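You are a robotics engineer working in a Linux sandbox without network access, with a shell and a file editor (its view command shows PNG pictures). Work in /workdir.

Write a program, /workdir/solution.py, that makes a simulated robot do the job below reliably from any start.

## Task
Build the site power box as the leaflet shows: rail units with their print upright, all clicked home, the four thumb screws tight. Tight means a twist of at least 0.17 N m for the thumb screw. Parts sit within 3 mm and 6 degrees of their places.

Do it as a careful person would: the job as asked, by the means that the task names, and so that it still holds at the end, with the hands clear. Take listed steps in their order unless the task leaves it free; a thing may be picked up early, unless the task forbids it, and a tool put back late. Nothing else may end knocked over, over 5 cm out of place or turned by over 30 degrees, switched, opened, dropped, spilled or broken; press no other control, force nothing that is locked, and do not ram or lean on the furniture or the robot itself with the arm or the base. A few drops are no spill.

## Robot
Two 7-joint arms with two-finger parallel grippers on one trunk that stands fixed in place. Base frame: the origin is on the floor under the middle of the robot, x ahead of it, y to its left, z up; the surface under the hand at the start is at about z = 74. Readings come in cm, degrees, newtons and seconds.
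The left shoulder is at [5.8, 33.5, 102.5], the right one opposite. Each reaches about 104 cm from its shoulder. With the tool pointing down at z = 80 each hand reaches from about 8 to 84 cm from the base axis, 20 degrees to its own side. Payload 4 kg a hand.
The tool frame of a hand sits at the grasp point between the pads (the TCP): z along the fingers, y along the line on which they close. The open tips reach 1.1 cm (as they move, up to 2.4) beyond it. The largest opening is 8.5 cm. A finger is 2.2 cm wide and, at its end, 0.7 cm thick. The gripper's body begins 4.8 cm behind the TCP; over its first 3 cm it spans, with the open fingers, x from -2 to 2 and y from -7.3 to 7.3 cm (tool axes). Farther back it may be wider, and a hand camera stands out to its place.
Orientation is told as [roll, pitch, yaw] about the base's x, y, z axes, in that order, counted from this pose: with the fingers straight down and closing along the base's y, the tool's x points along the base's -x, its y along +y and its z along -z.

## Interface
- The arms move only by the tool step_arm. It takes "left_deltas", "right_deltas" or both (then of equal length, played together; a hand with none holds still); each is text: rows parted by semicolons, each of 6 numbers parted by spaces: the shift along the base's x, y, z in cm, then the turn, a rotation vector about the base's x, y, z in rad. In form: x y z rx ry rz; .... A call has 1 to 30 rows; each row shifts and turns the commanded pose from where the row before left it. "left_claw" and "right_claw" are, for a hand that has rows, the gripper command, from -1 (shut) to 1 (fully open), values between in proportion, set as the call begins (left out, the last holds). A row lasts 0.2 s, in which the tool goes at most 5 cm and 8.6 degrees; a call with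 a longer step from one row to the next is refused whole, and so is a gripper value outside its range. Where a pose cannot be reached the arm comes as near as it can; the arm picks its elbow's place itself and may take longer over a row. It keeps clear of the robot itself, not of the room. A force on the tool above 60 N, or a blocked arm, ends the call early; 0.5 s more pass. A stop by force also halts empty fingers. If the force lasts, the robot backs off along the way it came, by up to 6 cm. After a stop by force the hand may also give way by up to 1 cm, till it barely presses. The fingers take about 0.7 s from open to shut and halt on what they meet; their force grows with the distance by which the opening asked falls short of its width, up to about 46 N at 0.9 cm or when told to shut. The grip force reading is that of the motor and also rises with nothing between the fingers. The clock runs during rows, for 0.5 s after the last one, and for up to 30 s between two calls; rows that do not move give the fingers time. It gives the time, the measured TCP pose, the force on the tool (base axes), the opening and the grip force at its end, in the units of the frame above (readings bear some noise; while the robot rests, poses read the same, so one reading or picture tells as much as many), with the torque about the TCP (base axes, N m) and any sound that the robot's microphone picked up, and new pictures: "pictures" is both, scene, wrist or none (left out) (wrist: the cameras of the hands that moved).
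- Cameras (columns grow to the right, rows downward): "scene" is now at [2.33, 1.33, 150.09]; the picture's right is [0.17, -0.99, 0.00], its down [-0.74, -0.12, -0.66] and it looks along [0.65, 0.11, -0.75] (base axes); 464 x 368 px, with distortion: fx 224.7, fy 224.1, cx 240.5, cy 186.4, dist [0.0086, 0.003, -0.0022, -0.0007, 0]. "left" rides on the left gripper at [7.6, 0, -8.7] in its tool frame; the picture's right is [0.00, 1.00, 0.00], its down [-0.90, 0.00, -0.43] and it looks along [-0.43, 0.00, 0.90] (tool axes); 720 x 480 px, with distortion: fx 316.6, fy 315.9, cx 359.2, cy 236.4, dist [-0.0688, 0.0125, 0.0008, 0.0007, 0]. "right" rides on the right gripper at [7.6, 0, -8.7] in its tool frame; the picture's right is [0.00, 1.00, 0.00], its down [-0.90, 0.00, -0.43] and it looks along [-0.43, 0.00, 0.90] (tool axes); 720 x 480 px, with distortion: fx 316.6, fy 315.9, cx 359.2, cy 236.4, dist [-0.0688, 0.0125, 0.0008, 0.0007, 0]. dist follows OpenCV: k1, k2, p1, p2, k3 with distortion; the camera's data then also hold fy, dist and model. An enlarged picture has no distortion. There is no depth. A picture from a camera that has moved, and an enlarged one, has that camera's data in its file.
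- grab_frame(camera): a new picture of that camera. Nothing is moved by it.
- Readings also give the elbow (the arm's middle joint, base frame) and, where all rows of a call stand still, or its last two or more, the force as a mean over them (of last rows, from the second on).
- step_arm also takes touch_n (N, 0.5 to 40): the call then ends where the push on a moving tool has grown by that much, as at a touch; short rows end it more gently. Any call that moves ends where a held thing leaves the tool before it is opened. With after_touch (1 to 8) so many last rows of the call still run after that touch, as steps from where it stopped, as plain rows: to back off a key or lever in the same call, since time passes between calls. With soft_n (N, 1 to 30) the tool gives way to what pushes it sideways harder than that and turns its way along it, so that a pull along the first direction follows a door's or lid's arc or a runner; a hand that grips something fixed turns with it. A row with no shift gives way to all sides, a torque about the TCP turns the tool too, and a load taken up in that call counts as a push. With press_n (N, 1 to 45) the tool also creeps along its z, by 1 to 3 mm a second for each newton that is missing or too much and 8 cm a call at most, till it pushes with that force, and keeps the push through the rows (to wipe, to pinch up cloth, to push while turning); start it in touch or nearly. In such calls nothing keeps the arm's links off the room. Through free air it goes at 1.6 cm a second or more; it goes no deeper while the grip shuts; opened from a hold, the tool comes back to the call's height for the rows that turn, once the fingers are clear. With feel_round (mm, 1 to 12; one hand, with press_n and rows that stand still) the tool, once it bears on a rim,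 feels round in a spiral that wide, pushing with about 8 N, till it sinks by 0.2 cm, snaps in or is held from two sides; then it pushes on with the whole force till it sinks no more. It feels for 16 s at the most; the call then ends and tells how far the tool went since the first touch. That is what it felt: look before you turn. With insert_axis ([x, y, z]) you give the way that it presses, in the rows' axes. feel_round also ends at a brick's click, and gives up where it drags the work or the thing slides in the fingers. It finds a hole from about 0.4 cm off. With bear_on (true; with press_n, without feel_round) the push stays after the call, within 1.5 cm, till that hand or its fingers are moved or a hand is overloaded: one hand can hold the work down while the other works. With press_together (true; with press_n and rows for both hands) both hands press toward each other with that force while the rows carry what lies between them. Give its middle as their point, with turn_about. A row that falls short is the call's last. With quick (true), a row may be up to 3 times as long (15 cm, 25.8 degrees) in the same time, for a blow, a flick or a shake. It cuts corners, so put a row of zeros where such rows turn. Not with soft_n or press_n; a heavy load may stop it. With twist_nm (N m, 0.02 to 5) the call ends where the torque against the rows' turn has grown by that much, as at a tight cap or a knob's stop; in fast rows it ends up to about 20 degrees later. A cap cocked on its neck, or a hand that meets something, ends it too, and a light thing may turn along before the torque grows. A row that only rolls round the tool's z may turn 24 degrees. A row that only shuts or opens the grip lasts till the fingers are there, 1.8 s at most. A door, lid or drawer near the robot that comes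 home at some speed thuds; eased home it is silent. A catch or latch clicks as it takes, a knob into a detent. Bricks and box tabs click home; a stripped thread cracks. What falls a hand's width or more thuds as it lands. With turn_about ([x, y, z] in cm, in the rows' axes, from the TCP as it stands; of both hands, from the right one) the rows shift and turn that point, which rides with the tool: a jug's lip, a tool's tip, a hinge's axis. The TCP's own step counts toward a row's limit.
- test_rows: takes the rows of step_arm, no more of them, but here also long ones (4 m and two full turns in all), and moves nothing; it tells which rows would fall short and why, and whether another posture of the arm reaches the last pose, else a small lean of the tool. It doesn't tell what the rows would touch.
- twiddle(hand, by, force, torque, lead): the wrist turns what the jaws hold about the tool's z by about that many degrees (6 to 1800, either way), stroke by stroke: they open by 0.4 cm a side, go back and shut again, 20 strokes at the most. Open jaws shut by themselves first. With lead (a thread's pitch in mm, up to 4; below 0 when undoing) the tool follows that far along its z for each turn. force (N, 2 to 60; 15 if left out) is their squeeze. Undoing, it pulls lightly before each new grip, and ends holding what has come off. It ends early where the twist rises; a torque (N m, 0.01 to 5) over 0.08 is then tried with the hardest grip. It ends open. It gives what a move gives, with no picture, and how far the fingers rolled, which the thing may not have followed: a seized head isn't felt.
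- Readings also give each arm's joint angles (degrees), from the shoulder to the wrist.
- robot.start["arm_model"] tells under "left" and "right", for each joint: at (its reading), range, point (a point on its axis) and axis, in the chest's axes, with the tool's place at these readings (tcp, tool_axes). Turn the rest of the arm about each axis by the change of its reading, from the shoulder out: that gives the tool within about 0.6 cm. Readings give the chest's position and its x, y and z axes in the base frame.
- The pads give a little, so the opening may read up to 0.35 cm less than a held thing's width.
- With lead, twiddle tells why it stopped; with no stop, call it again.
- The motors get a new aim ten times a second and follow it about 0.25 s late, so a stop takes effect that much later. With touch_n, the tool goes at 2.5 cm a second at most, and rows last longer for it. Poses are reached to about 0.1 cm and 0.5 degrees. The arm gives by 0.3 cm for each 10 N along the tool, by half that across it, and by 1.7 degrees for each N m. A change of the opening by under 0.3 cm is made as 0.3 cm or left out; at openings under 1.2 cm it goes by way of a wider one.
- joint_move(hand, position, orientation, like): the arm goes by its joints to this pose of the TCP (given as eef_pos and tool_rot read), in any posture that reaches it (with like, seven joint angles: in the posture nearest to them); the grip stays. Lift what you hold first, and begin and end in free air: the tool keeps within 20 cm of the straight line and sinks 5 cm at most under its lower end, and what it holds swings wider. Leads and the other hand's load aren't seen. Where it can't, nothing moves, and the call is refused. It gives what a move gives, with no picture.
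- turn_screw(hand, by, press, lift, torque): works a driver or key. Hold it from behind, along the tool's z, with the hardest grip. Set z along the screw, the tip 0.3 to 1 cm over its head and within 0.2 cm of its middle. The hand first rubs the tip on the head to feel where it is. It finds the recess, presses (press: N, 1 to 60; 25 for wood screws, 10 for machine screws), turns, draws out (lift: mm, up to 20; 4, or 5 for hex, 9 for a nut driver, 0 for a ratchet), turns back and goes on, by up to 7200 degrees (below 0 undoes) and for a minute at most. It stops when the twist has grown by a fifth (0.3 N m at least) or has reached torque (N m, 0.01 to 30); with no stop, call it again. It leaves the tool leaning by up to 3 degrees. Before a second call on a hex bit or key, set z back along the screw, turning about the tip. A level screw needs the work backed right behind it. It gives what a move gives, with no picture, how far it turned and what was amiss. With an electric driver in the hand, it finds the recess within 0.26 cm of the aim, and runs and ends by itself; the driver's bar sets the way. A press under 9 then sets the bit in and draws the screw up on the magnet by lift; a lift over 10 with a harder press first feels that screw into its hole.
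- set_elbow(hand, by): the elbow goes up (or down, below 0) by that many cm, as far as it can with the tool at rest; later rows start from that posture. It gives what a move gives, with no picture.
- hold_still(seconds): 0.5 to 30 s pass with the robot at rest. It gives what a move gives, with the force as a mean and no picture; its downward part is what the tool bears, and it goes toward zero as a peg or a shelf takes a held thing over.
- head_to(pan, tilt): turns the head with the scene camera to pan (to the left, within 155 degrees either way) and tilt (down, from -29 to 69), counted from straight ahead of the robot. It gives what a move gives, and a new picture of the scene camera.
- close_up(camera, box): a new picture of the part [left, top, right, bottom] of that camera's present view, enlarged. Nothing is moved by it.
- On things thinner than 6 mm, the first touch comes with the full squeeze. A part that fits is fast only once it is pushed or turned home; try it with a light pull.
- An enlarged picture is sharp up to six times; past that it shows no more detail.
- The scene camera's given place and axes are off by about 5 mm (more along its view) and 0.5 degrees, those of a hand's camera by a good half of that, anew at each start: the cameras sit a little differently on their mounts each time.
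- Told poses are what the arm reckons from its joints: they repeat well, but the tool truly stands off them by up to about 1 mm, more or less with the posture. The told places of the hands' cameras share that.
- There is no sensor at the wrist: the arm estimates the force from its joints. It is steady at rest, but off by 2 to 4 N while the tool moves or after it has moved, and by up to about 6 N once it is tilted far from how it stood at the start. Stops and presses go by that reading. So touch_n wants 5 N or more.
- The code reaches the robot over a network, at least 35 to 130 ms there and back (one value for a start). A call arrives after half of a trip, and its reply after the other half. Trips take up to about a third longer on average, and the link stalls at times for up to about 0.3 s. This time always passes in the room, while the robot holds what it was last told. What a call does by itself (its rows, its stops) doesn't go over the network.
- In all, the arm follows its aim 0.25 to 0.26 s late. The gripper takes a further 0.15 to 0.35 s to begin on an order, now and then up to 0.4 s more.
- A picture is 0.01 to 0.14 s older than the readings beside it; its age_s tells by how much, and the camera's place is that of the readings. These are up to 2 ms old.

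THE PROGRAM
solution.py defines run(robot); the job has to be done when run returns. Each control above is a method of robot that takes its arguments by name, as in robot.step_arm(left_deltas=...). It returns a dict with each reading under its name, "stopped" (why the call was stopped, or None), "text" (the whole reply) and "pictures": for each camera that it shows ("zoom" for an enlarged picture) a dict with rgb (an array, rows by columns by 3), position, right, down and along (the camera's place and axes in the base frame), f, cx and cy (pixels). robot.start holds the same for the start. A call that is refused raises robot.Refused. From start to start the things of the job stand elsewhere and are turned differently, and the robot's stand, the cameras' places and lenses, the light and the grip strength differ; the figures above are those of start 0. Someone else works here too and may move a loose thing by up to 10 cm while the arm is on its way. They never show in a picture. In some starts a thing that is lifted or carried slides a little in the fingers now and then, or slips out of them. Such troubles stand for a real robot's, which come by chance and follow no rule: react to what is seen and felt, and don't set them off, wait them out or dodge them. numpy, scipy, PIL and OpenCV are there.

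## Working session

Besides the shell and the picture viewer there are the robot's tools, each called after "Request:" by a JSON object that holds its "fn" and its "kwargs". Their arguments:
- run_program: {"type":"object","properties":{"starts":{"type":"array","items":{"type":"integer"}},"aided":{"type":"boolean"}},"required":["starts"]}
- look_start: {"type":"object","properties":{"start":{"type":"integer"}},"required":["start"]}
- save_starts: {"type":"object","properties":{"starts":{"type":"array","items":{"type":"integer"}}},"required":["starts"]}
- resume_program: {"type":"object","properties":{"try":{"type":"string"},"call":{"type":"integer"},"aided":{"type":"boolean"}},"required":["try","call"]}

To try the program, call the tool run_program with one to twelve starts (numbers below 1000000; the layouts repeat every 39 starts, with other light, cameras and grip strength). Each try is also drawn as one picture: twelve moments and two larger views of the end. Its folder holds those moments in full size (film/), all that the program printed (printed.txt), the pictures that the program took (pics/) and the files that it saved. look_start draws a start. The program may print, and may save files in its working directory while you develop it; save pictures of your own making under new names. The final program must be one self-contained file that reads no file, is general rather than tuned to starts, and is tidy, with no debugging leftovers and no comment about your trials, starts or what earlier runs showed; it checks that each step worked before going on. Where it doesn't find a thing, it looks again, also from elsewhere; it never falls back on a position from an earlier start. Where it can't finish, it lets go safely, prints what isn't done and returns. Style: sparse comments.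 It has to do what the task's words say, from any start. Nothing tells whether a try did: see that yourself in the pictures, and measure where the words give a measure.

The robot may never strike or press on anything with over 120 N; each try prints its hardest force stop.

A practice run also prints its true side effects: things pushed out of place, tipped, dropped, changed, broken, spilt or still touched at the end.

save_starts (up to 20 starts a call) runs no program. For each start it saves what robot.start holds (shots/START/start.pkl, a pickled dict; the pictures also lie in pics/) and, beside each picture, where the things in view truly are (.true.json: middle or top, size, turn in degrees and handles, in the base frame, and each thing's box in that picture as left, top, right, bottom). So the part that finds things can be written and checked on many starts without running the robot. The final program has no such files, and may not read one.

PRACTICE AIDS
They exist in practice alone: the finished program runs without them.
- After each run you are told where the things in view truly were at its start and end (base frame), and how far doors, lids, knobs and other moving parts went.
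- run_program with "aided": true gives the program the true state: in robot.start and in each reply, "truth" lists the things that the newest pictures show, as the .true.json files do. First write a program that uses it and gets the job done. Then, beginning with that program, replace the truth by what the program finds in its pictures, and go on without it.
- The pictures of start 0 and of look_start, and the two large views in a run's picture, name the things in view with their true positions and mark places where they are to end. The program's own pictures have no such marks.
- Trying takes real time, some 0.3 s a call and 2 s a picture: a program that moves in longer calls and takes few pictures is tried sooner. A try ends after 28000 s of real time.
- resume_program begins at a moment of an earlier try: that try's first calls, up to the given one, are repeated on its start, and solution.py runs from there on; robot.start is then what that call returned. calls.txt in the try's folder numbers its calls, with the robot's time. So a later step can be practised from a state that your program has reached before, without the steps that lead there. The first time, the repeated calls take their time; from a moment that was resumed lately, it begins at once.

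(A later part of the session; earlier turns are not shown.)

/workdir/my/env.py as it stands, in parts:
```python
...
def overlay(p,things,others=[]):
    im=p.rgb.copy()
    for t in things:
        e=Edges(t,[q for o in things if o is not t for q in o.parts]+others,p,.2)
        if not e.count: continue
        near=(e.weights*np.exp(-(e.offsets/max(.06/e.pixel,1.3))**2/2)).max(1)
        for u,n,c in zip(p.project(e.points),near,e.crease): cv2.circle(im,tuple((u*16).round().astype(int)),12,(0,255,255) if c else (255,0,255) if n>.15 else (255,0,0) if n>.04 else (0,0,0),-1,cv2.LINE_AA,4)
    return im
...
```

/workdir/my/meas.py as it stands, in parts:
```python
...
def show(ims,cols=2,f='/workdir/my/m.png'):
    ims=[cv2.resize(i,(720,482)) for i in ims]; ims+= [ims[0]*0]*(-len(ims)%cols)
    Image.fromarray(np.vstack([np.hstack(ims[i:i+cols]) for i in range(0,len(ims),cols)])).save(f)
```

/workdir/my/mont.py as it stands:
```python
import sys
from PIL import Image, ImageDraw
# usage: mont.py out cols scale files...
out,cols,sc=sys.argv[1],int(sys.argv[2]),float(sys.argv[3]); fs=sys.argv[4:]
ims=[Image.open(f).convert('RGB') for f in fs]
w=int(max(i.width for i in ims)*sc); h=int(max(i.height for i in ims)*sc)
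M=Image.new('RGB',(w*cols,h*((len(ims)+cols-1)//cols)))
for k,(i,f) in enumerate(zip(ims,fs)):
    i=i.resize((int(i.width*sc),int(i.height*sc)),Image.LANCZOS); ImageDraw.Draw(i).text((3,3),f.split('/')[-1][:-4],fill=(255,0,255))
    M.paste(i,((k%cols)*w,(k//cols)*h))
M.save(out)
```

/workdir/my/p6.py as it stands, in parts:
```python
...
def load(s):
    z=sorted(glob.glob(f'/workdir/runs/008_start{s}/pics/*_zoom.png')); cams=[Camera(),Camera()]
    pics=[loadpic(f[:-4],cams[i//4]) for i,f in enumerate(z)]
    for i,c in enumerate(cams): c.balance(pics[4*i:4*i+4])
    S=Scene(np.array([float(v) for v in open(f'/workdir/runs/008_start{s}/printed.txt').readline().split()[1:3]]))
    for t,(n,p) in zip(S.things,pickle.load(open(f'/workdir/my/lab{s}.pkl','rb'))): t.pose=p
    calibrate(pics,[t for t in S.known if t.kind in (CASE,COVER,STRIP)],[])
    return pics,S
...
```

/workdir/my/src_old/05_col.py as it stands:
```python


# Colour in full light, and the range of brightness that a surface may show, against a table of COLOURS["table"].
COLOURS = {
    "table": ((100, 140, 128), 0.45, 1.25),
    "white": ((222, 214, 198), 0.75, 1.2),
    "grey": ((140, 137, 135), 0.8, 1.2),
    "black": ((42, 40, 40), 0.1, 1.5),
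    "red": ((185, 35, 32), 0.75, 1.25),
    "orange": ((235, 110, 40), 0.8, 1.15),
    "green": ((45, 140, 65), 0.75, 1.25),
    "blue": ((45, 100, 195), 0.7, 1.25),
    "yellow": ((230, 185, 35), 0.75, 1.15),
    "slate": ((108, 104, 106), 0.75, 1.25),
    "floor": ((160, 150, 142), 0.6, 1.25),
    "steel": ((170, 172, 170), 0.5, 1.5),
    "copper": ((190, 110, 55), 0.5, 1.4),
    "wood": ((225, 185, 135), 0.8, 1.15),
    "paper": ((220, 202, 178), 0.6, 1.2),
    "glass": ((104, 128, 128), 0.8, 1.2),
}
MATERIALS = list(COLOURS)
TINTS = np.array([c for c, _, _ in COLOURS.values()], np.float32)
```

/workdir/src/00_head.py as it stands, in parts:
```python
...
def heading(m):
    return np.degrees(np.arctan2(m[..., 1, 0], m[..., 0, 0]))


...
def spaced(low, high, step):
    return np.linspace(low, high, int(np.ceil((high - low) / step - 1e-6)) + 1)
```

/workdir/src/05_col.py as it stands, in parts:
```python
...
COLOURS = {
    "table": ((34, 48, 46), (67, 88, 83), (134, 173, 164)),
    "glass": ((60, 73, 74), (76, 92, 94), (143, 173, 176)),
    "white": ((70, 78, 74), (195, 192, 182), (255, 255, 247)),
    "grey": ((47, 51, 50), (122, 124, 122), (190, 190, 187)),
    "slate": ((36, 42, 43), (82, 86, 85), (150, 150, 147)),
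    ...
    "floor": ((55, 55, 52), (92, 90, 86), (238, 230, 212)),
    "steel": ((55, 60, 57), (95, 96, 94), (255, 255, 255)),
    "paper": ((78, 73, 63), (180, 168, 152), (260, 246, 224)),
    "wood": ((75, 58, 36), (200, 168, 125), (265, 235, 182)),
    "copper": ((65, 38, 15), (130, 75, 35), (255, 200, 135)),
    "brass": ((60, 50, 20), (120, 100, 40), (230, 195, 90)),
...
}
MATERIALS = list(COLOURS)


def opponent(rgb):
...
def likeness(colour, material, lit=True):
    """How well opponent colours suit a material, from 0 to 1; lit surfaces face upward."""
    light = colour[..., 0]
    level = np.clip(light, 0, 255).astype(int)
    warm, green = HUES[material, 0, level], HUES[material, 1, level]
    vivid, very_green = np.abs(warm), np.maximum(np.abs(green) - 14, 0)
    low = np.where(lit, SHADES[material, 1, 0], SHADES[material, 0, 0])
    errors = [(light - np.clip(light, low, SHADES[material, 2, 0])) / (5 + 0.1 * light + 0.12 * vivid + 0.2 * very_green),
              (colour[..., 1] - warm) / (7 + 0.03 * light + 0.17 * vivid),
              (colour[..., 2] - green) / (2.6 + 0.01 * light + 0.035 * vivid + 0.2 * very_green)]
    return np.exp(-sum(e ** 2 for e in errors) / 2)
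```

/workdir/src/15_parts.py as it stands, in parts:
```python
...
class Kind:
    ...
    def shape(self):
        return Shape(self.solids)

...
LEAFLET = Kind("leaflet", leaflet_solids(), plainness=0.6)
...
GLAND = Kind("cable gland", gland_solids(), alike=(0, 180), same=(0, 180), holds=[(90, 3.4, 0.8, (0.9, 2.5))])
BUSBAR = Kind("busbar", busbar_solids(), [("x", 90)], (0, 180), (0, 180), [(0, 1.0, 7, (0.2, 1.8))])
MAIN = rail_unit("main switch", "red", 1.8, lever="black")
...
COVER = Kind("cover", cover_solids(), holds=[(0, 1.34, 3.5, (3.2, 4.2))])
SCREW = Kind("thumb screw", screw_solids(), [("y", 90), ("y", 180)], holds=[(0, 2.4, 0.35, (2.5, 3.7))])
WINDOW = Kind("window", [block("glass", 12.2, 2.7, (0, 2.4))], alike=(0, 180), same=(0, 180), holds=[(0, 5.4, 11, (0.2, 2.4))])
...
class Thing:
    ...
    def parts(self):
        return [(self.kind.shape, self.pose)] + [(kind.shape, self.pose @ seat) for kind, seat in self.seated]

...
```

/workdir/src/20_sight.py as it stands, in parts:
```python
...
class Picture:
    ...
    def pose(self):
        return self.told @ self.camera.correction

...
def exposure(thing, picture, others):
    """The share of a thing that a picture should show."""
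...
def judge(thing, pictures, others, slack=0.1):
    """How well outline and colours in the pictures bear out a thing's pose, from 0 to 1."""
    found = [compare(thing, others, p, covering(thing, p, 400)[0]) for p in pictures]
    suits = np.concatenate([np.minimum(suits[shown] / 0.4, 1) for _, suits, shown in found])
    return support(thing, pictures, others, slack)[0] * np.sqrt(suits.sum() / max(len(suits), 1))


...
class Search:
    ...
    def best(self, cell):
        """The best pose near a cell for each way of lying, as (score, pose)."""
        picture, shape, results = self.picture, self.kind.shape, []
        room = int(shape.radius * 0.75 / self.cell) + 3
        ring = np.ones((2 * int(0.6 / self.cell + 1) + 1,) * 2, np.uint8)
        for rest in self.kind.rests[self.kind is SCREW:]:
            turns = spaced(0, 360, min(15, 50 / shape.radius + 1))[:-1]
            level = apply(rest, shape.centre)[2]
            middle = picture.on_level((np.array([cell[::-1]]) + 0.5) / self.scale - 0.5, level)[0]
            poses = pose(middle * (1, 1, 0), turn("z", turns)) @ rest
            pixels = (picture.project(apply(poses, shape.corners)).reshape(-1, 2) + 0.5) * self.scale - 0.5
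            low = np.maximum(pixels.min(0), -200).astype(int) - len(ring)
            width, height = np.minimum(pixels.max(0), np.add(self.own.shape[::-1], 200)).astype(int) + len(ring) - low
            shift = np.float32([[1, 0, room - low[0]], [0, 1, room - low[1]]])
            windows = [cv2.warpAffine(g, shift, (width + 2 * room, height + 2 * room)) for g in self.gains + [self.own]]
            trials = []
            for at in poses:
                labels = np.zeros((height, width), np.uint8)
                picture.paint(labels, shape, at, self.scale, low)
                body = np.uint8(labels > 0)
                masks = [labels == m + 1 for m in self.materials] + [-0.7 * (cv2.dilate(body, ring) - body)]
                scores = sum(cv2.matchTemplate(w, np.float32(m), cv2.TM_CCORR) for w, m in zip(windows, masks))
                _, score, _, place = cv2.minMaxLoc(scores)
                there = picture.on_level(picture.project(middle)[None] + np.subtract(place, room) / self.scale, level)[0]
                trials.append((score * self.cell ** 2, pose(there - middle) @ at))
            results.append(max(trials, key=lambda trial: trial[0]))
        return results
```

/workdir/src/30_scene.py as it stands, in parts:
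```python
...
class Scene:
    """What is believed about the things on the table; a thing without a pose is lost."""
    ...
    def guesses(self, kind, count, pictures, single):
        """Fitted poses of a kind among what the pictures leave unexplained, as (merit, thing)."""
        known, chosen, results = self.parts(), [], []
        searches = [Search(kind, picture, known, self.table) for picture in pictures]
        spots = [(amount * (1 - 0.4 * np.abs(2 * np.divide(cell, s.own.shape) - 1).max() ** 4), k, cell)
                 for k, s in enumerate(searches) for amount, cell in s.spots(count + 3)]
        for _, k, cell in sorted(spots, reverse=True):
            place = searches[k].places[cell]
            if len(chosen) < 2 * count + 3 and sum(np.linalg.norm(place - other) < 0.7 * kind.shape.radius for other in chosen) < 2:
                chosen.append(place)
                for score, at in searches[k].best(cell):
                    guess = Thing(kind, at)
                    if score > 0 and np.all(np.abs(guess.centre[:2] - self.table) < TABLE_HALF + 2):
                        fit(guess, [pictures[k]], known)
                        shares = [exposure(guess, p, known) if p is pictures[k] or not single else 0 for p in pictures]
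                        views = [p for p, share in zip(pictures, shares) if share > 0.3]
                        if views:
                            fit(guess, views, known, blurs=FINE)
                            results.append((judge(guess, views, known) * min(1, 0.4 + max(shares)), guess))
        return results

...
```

View /workdir/my/m.png

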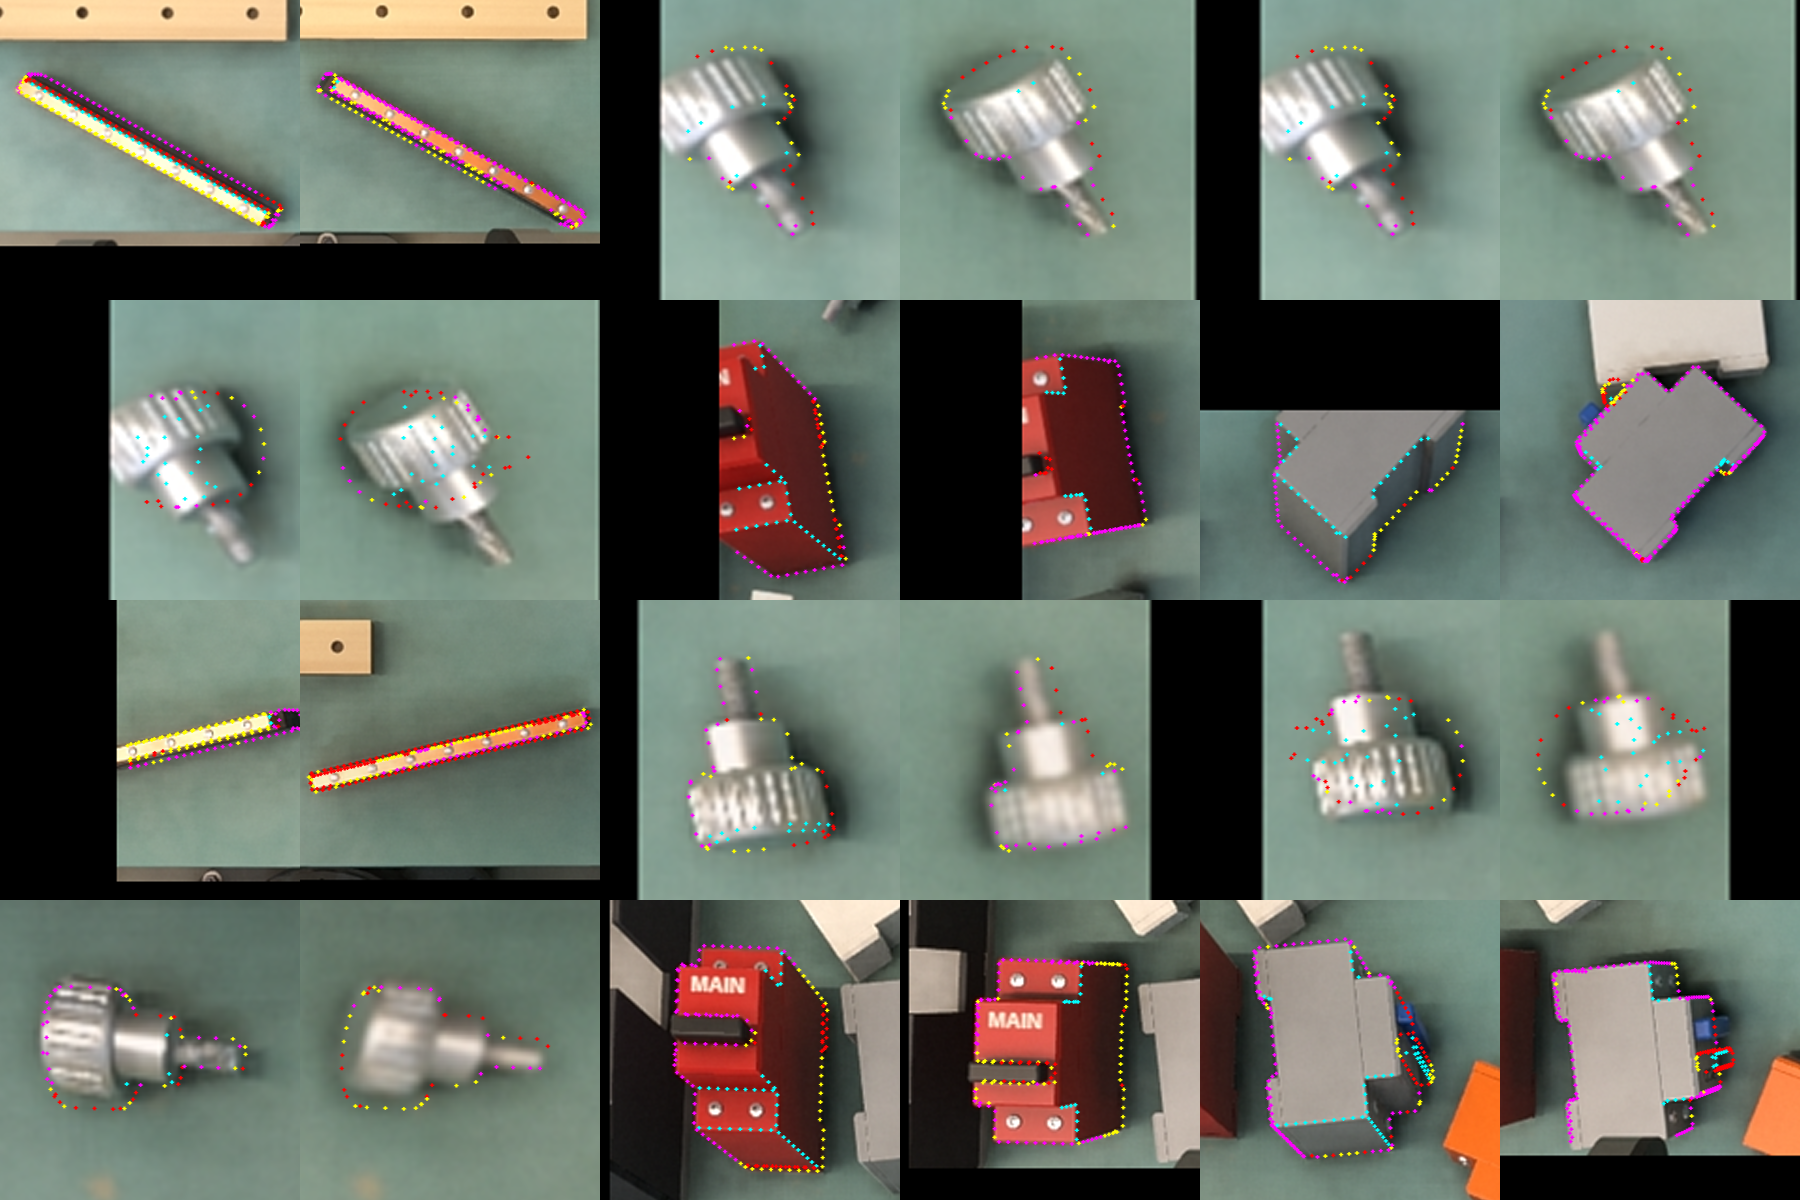

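```bash
cd /workdir; python - <<'E'
s=open('src/05_col.py').read()
s=s.replace('"copper": ((65, 38, 15), (130, 75, 35), (255, 200, 135))','"copper": ((65, 38, 15), (185, 112, 62), (262, 245, 195))')
s=s.replace('"steel": ((55, 60, 57), (95, 96, 94), (255, 255, 255))','"steel": ((45, 52, 50), (98, 104, 100), (255, 255, 255))')
s=s.replace('MATERIALS = list(COLOURS)\n','MATERIALS = list(COLOURS)\nSHINE = np.array([{"copper": 1.8, "brass": 1.5, "steel": 1.2}.get(m, 1) for m in MATERIALS], np.float32)\n')
s=s.replace("return np.exp(-sum(e ** 2 for e in errors) / 2)","return np.exp(-sum(e ** 2 for e in errors) / 2 / SHINE[material] ** 2)")
open('src/05_col.py','w').write(s)
s=open('src/15_parts.py').read()
s=s.replace('holds=[(0, 2.4, 0.35, (2.5, 3.7))])','holds=[(0, 2.4, 0.35, (2.5, 3.7))], plainness=0.6)')
s=s.replace('[(0, 1.0, 7, (0.2, 1.8))])','[(0, 1.0, 7, (0.2, 1.8))], plainness=0.75)')
open('src/15_parts.py','w').write(s)
E
cat > my/p7.py <<'E'
exec(open('/workdir/my/p6.py').read().split("if __name__")[0])
ims=[]
for s in (3,7):
    pics,S=load(s); L=[t for t in S.things if t.kind is LEAFLET][0]; P=[p for p in pics if exposure(L,p,[])>.02]; print(len(P))
    fit(L,P,S.parts(L)); print(L.pose[:3,3],heading(L.pose),judge(L,P,S.parts(L)))
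    ims+=[overlay(p,[L],S.parts(L)) for p in [pics[i] for i in (1,2,5,6)]]
show(ims,4,k=.7)
E
python my/p7.py
```

```text
4
[100.01101457   7.7232051   74.00155559] 89.08626057577769 0.5322221585038015
3
[ 94.5501053  -12.12412604  74.00067068] 91.96687087671836 0.43230247763663104
```

View /workdir/my/m.png

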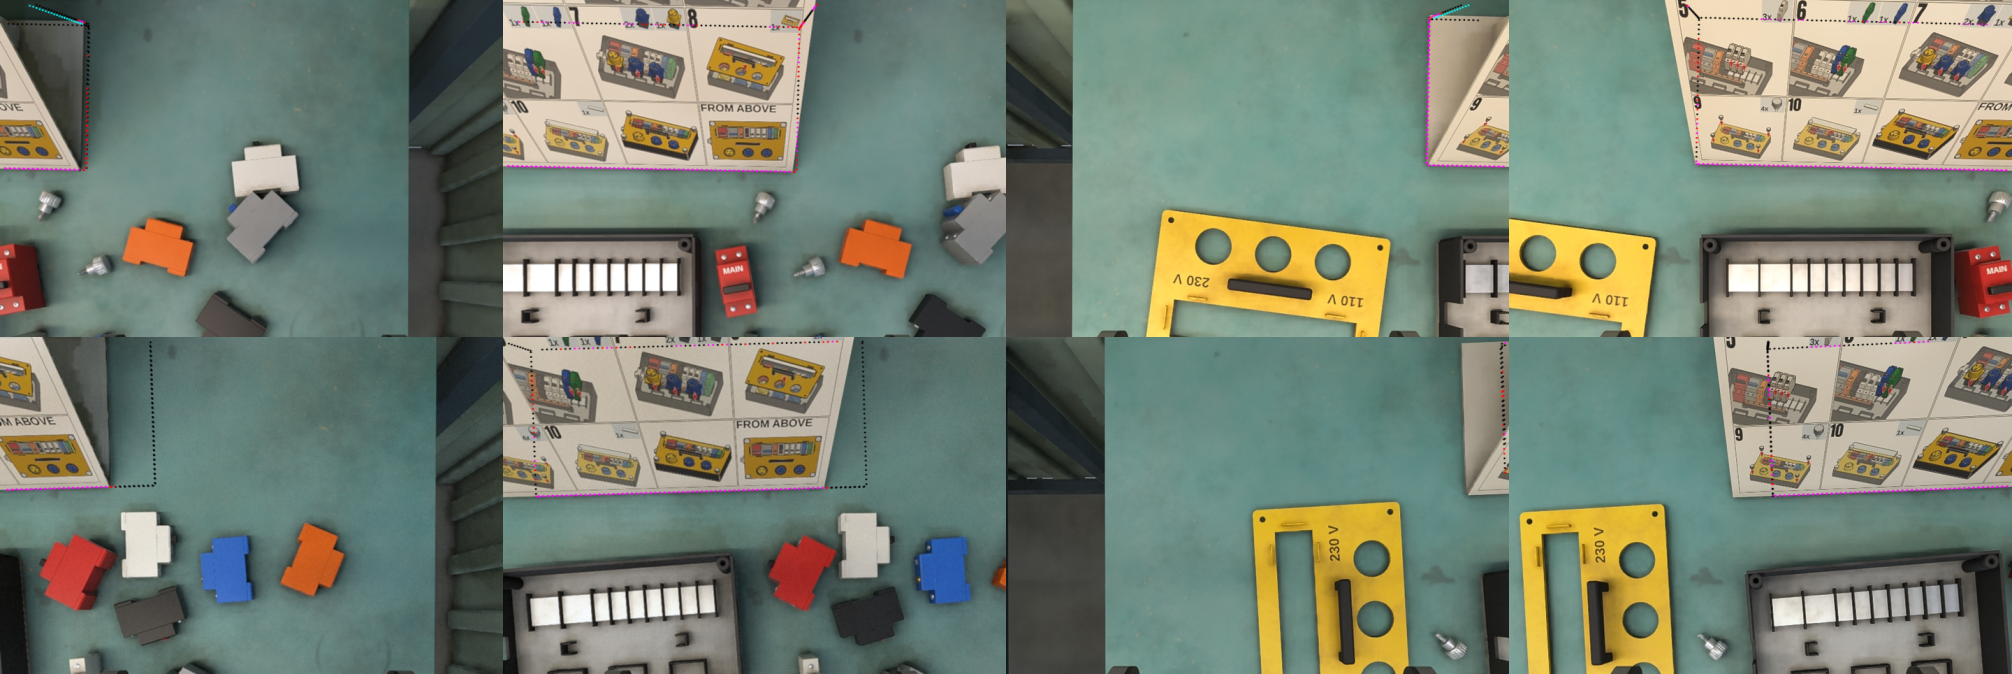

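```bash
cd /workdir; python - <<'E'
s=open('src/20_sight.py').read()
s=s.replace("            turns = spaced(0, 360, min(15, 50 / shape.radius + 1))[:-1]\n","""            turns = spaced(-110, -70, 2) if self.kind is LEAFLET else spaced(0, 360, min(15, 50 / shape.radius + 1))[:-1]
""")
open('src/20_sight.py','w').write(s)
s=open('src/30_scene.py').read()
s=s.replace("results.append((judge(guess, views, known) * min(1, 0.4 + max(shares)), guess))","""whole = 1 if kind is LEAFLET else min(1, 0.4 + max(shares))
                            likely = 0.7 if guess.pose[2, 2] < -0.9 else 1
                            results.append((judge(guess, views, known) * whole * likely, guess))""")
s=s.replace("if share > 0.3]","if share > (0.05 if kind is LEAFLET else 0.3)]")
open('src/30_scene.py','w').write(s)
E
cat > my/par.sh <<'E'
export OMP_NUM_THREADS=1 OPENBLAS_NUM_THREADS=1; cd /workdir
(python my/p1.py 0 7 10 16 > /tmp/a.txt 2>&1 & python my/p1.py 21 27 38 3 > /tmp/b.txt 2>&1; wait); cat /tmp/a.txt /tmp/b.txt
E
bash my/par.sh
```

```text
0 t 6 22 LOST [] | case 0.95, leaflet 0.91, screw h 0.92, cable g 0.91, busbar 0.57, main sw 0.66, earth l 0.72, surge a 0.74, supply  0.79, circuit 0.85, circuit 0.80, circuit 0.63, neutral 0.87, earth b 0.87, yellow  0.83, blue ou 0.85, blue ou 0.81, cover 0.92, thumb s 0.71 u0, thumb s 0.66 u0, thumb s 0.64 u0, thumb s 0.64 u0, window 0.86
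7 t 6 24 LOST ['busbar'] | case 0.91, leaflet 0.88, screw h 0.99, cable g 0.90, main sw 0.76, earth l 0.63, surge a 0.94, supply  0.77, circuit 0.86, circuit 0.81, circuit 0.73, neutral 0.83, earth b 0.92, yellow  0.74, blue ou 0.89, blue ou 0.83, cover 0.92, thumb s 0.75 u0, thumb s 0.68 u0, thumb s 0.65 u0, thumb s 0.61 u0, window 0.89
10 t 5 21 LOST [] | case 0.92, leaflet 0.84, screw h 0.99, cable g 0.96, busbar 0.73, main sw 0.57, earth l 0.83, surge a 0.88, supply  0.83, circuit 0.89, circuit 0.87, circuit 0.84, neutral 0.85, earth b 0.86, yellow  0.79, blue ou 0.82, blue ou 0.80, cover 0.77, thumb s 0.67 u0, thumb s 0.67 u0, thumb s 0.66 u0, thumb s 0.57 u0, window 0.86
16 t 5 30 LOST [] | case 0.93, leaflet 0.90, screw h 0.99, cable g 0.84, busbar 0.54, main sw 0.65, earth l 0.66, surge a 0.81, supply  0.79, circuit 0.87, circuit 0.69, circuit 0.90, neutral 0.76, earth b 0.84, yellow  0.85, blue ou 0.75, blue ou 0.75, cover 0.91, thumb s 0.78 u0, thumb s 0.72 u0, thumb s 0.63 u0, thumb s 0.40 u-1, window 0.78
21 t 6 24 LOST [] | case 0.90, leaflet 0.86, screw h 0.93, cable g 0.79, busbar 0.60, main sw 0.63, earth l 0.70, surge a 0.73, supply  0.85, circuit 0.84, circuit 0.77, circuit 0.76, neutral 0.81, earth b 0.96, yellow  0.75, blue ou 0.81, blue ou 0.71, cover 0.89, thumb s 0.71 u0, thumb s 0.67 u0, thumb s 0.65 u0, thumb s 0.65 u0, window 0.58
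27 t 6 32 LOST ['earth leakage trip'] | case 0.94, leaflet 0.90, screw h 0.99, cable g 0.86, busbar 0.80, main sw 0.78, surge a 0.62, supply  0.67, circuit 0.86, circuit 0.80, circuit 0.70, neutral 0.66, earth b 0.78, yellow  0.56, blue ou 0.73, blue ou 0.62, cover 0.93, thumb s 0.65 u0, thumb s 0.63 u0, thumb s 0.61 u0, thumb s 0.58 u0, window 0.95
38 t 6 18 LOST [] | case 0.90, leaflet 0.90, screw h 0.99, cable g 0.90, busbar 0.75, main sw 0.76, earth l 0.75, surge a 0.89, supply  0.84, circuit 0.79, circuit 0.78, circuit 0.77, neutral 0.90, earth b 0.91, yellow  0.77, blue ou 0.83, blue ou 0.82, cover 0.83, thumb s 0.77 u0, thumb s 0.65 u0, thumb s 0.63 u0, thumb s 0.56 u0, window 0.88
3 t 5 25 LOST [] | case 0.90, leaflet 0.87, screw h 0.98, cable g 0.87, busbar 0.79, main sw 0.72, earth l 0.74, surge a 0.88, supply  0.73, circuit 0.85, circuit 0.83, circuit 0.77, neutral 0.77, earth b 0.89, yellow  0.77, blue ou 0.83, blue ou 0.70, cover 0.91, thumb s 0.76 u0, thumb s 0.66 u0, thumb s 0.65 u0, thumb s 0.60 u0, window 0.93
```

```bash
cd /workdir
python - <<'E'
import pickle,numpy as np
for s in (0,5,11,20,33):
    d=pickle.load(open(f'/workdir/shots/{s}/start.pkl','rb'))
    print(d['chest position'],d['left_eef_pos'],d['right_eef_pos'],d['left_tool_rot'],d['right_tool_rot'])
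print(d['arm_model']['left']['range'], [k for k in d])
E
cat runs/008_start3/printed.txt | head -20; head -12 runs/008_start3/calls.txt | cut -c1-200; python my/mont.py my/m.png 2 1 runs/008_start3/pics/000_right.png $(ls runs/007_start29/*.png | head -1)
```

```text
[0.0, 0.01, 102.48] [41.0, 20.8, 109.35] [52.0, -15.82, 100.97] [-0.1, -0.1, 0.1] [0.0, 0.0, -0.1]
[-0.0, -0.0, 102.48] [50.31, 20.43, 101.44] [40.6, -21.74, 108.77] [-0.1, 0.1, 0.2] [0.0, -0.1, -0.1]
[-0.0, 0.01, 102.47] [37.63, 1.13, 104.77] [51.63, -34.79, 100.42] [0.0, 0.0, 0.1] [0.0, -0.1, 0.1]
[-0.01, 0.01, 102.49] [42.55, 17.46, 107.67] [44.24, -12.58, 108.12] [0.1, 0.0, 0.0] [0.0, -0.1, -0.1]
[0.01, -0.01, 102.47] [46.61, 27.88, 101.48] [52.07, -15.52, 103.22] [0.0, 0.0, 0.1] [0.0, 0.0, 0.2]
[[-175.0, 175.0], [-126.0, 126.0], [-175.0, 175.0], [2.0, 145.0], [-175.0, 175.0], [-117.0, 117.0], [-175.0, 175.0]] ['stopped', 'text', 'time_s', 'left_eef_pos', 'left_tool_rot', 'left_wrist_force', 'left_ft_torque', 'left_finger_gap', 'left_grasp_force', 'left_joint angles', 'left_elbow', 'right_eef_pos', 'right_tool_rot', 'right_wrist_force', 'right_ft_torque', 'right_finger_gap', 'right_grasp_force', 'right_joint angles', 'right_elbow', 'chest position', 'chest axes', 'head pan, tilt', 'pictures', 'arm_model']
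table 69.5 9.5
rows 22 dt 5.0 None dq [-0.  0.  0. -0. -0.  0.  0.] [-19.   7.   2.  91.  -0.  82.  20.] err 0.08 0.47
rows 22 dt 5.0 None dq [-0.  0.  0. -0. -0.  0.  0.] [-33. -17. -18. 117. -14.  55.  20.] err 0.10 0.24
rows 6 dt 2.7 None dq [ 2.  0.  4. -1. -3. -0.  2.] [-22.  22. -29.  80.  14.  56.  -8.] err 0.27 0.17
rows 6 dt 2.7 None dq [ 0.  0.  1. -0. -1. -0.  1.] [ 16.  31. -25.  65.  29.  67. -42.] err 0.21 0.26
rows 6 dt 2.7 None dq [ 0.  1.  1. -1.  0. -0.  0.] [ 24.   3. -30. 102.  24.  62. -63.] err 0.09 0.17
rows 8 dt 2.6 None dq [-0. -0.  0.  0.  0.  0.  0.] [-6.  0. 18. 98. -0. 82. 23.] err 0.04 0.25
rows 4 dt 1.4 None dq [ 0. -0.  0.  0.  0.  0. -0.] [-30.  -6.  13. 110. -18.  59.  50.] err 0.07 0.29
rows 6 dt 2.0 None dq [ 1.  0.  2. -0. -1.  1.  0.] [-18.  25.   7.  72. -15.  61.  29.] err 0.08 0.44
rows 7 dt 2.2 None dq [-1. -0. -1.  0.  1.  0. -1.] [ 19.  21.   8.  78.   4.  56. -15.] err 0.03 0.35
rows 6 dt 2.1 None dq [-3. -0. -2.  0. -1. -0.  1.] [ 29. -12.  -1. 114.  15.  56. -37.] err 0.05 0.14
rows 5 dt 1.8 None dq [-2. -1. -2.  1.  1.  0. -0.] [15. -1. 38. 99.  0. 82. 23.] err 0.14 0.28
real 25.315369844436646 1798776413.6059158
1 1.2 s step_arm
2 2.2 s step_arm
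3 7.2 s step_arm
4 12.2 s step_arm
5 12.3 s close_up
6 14.9 s step_arm
7 15.0 s close_up
8 17.6 s step_arm
9 17.7 s close_up
10 20.3 s step_arm
11 20.4 s close_up
12 22.9 s step_arm
```

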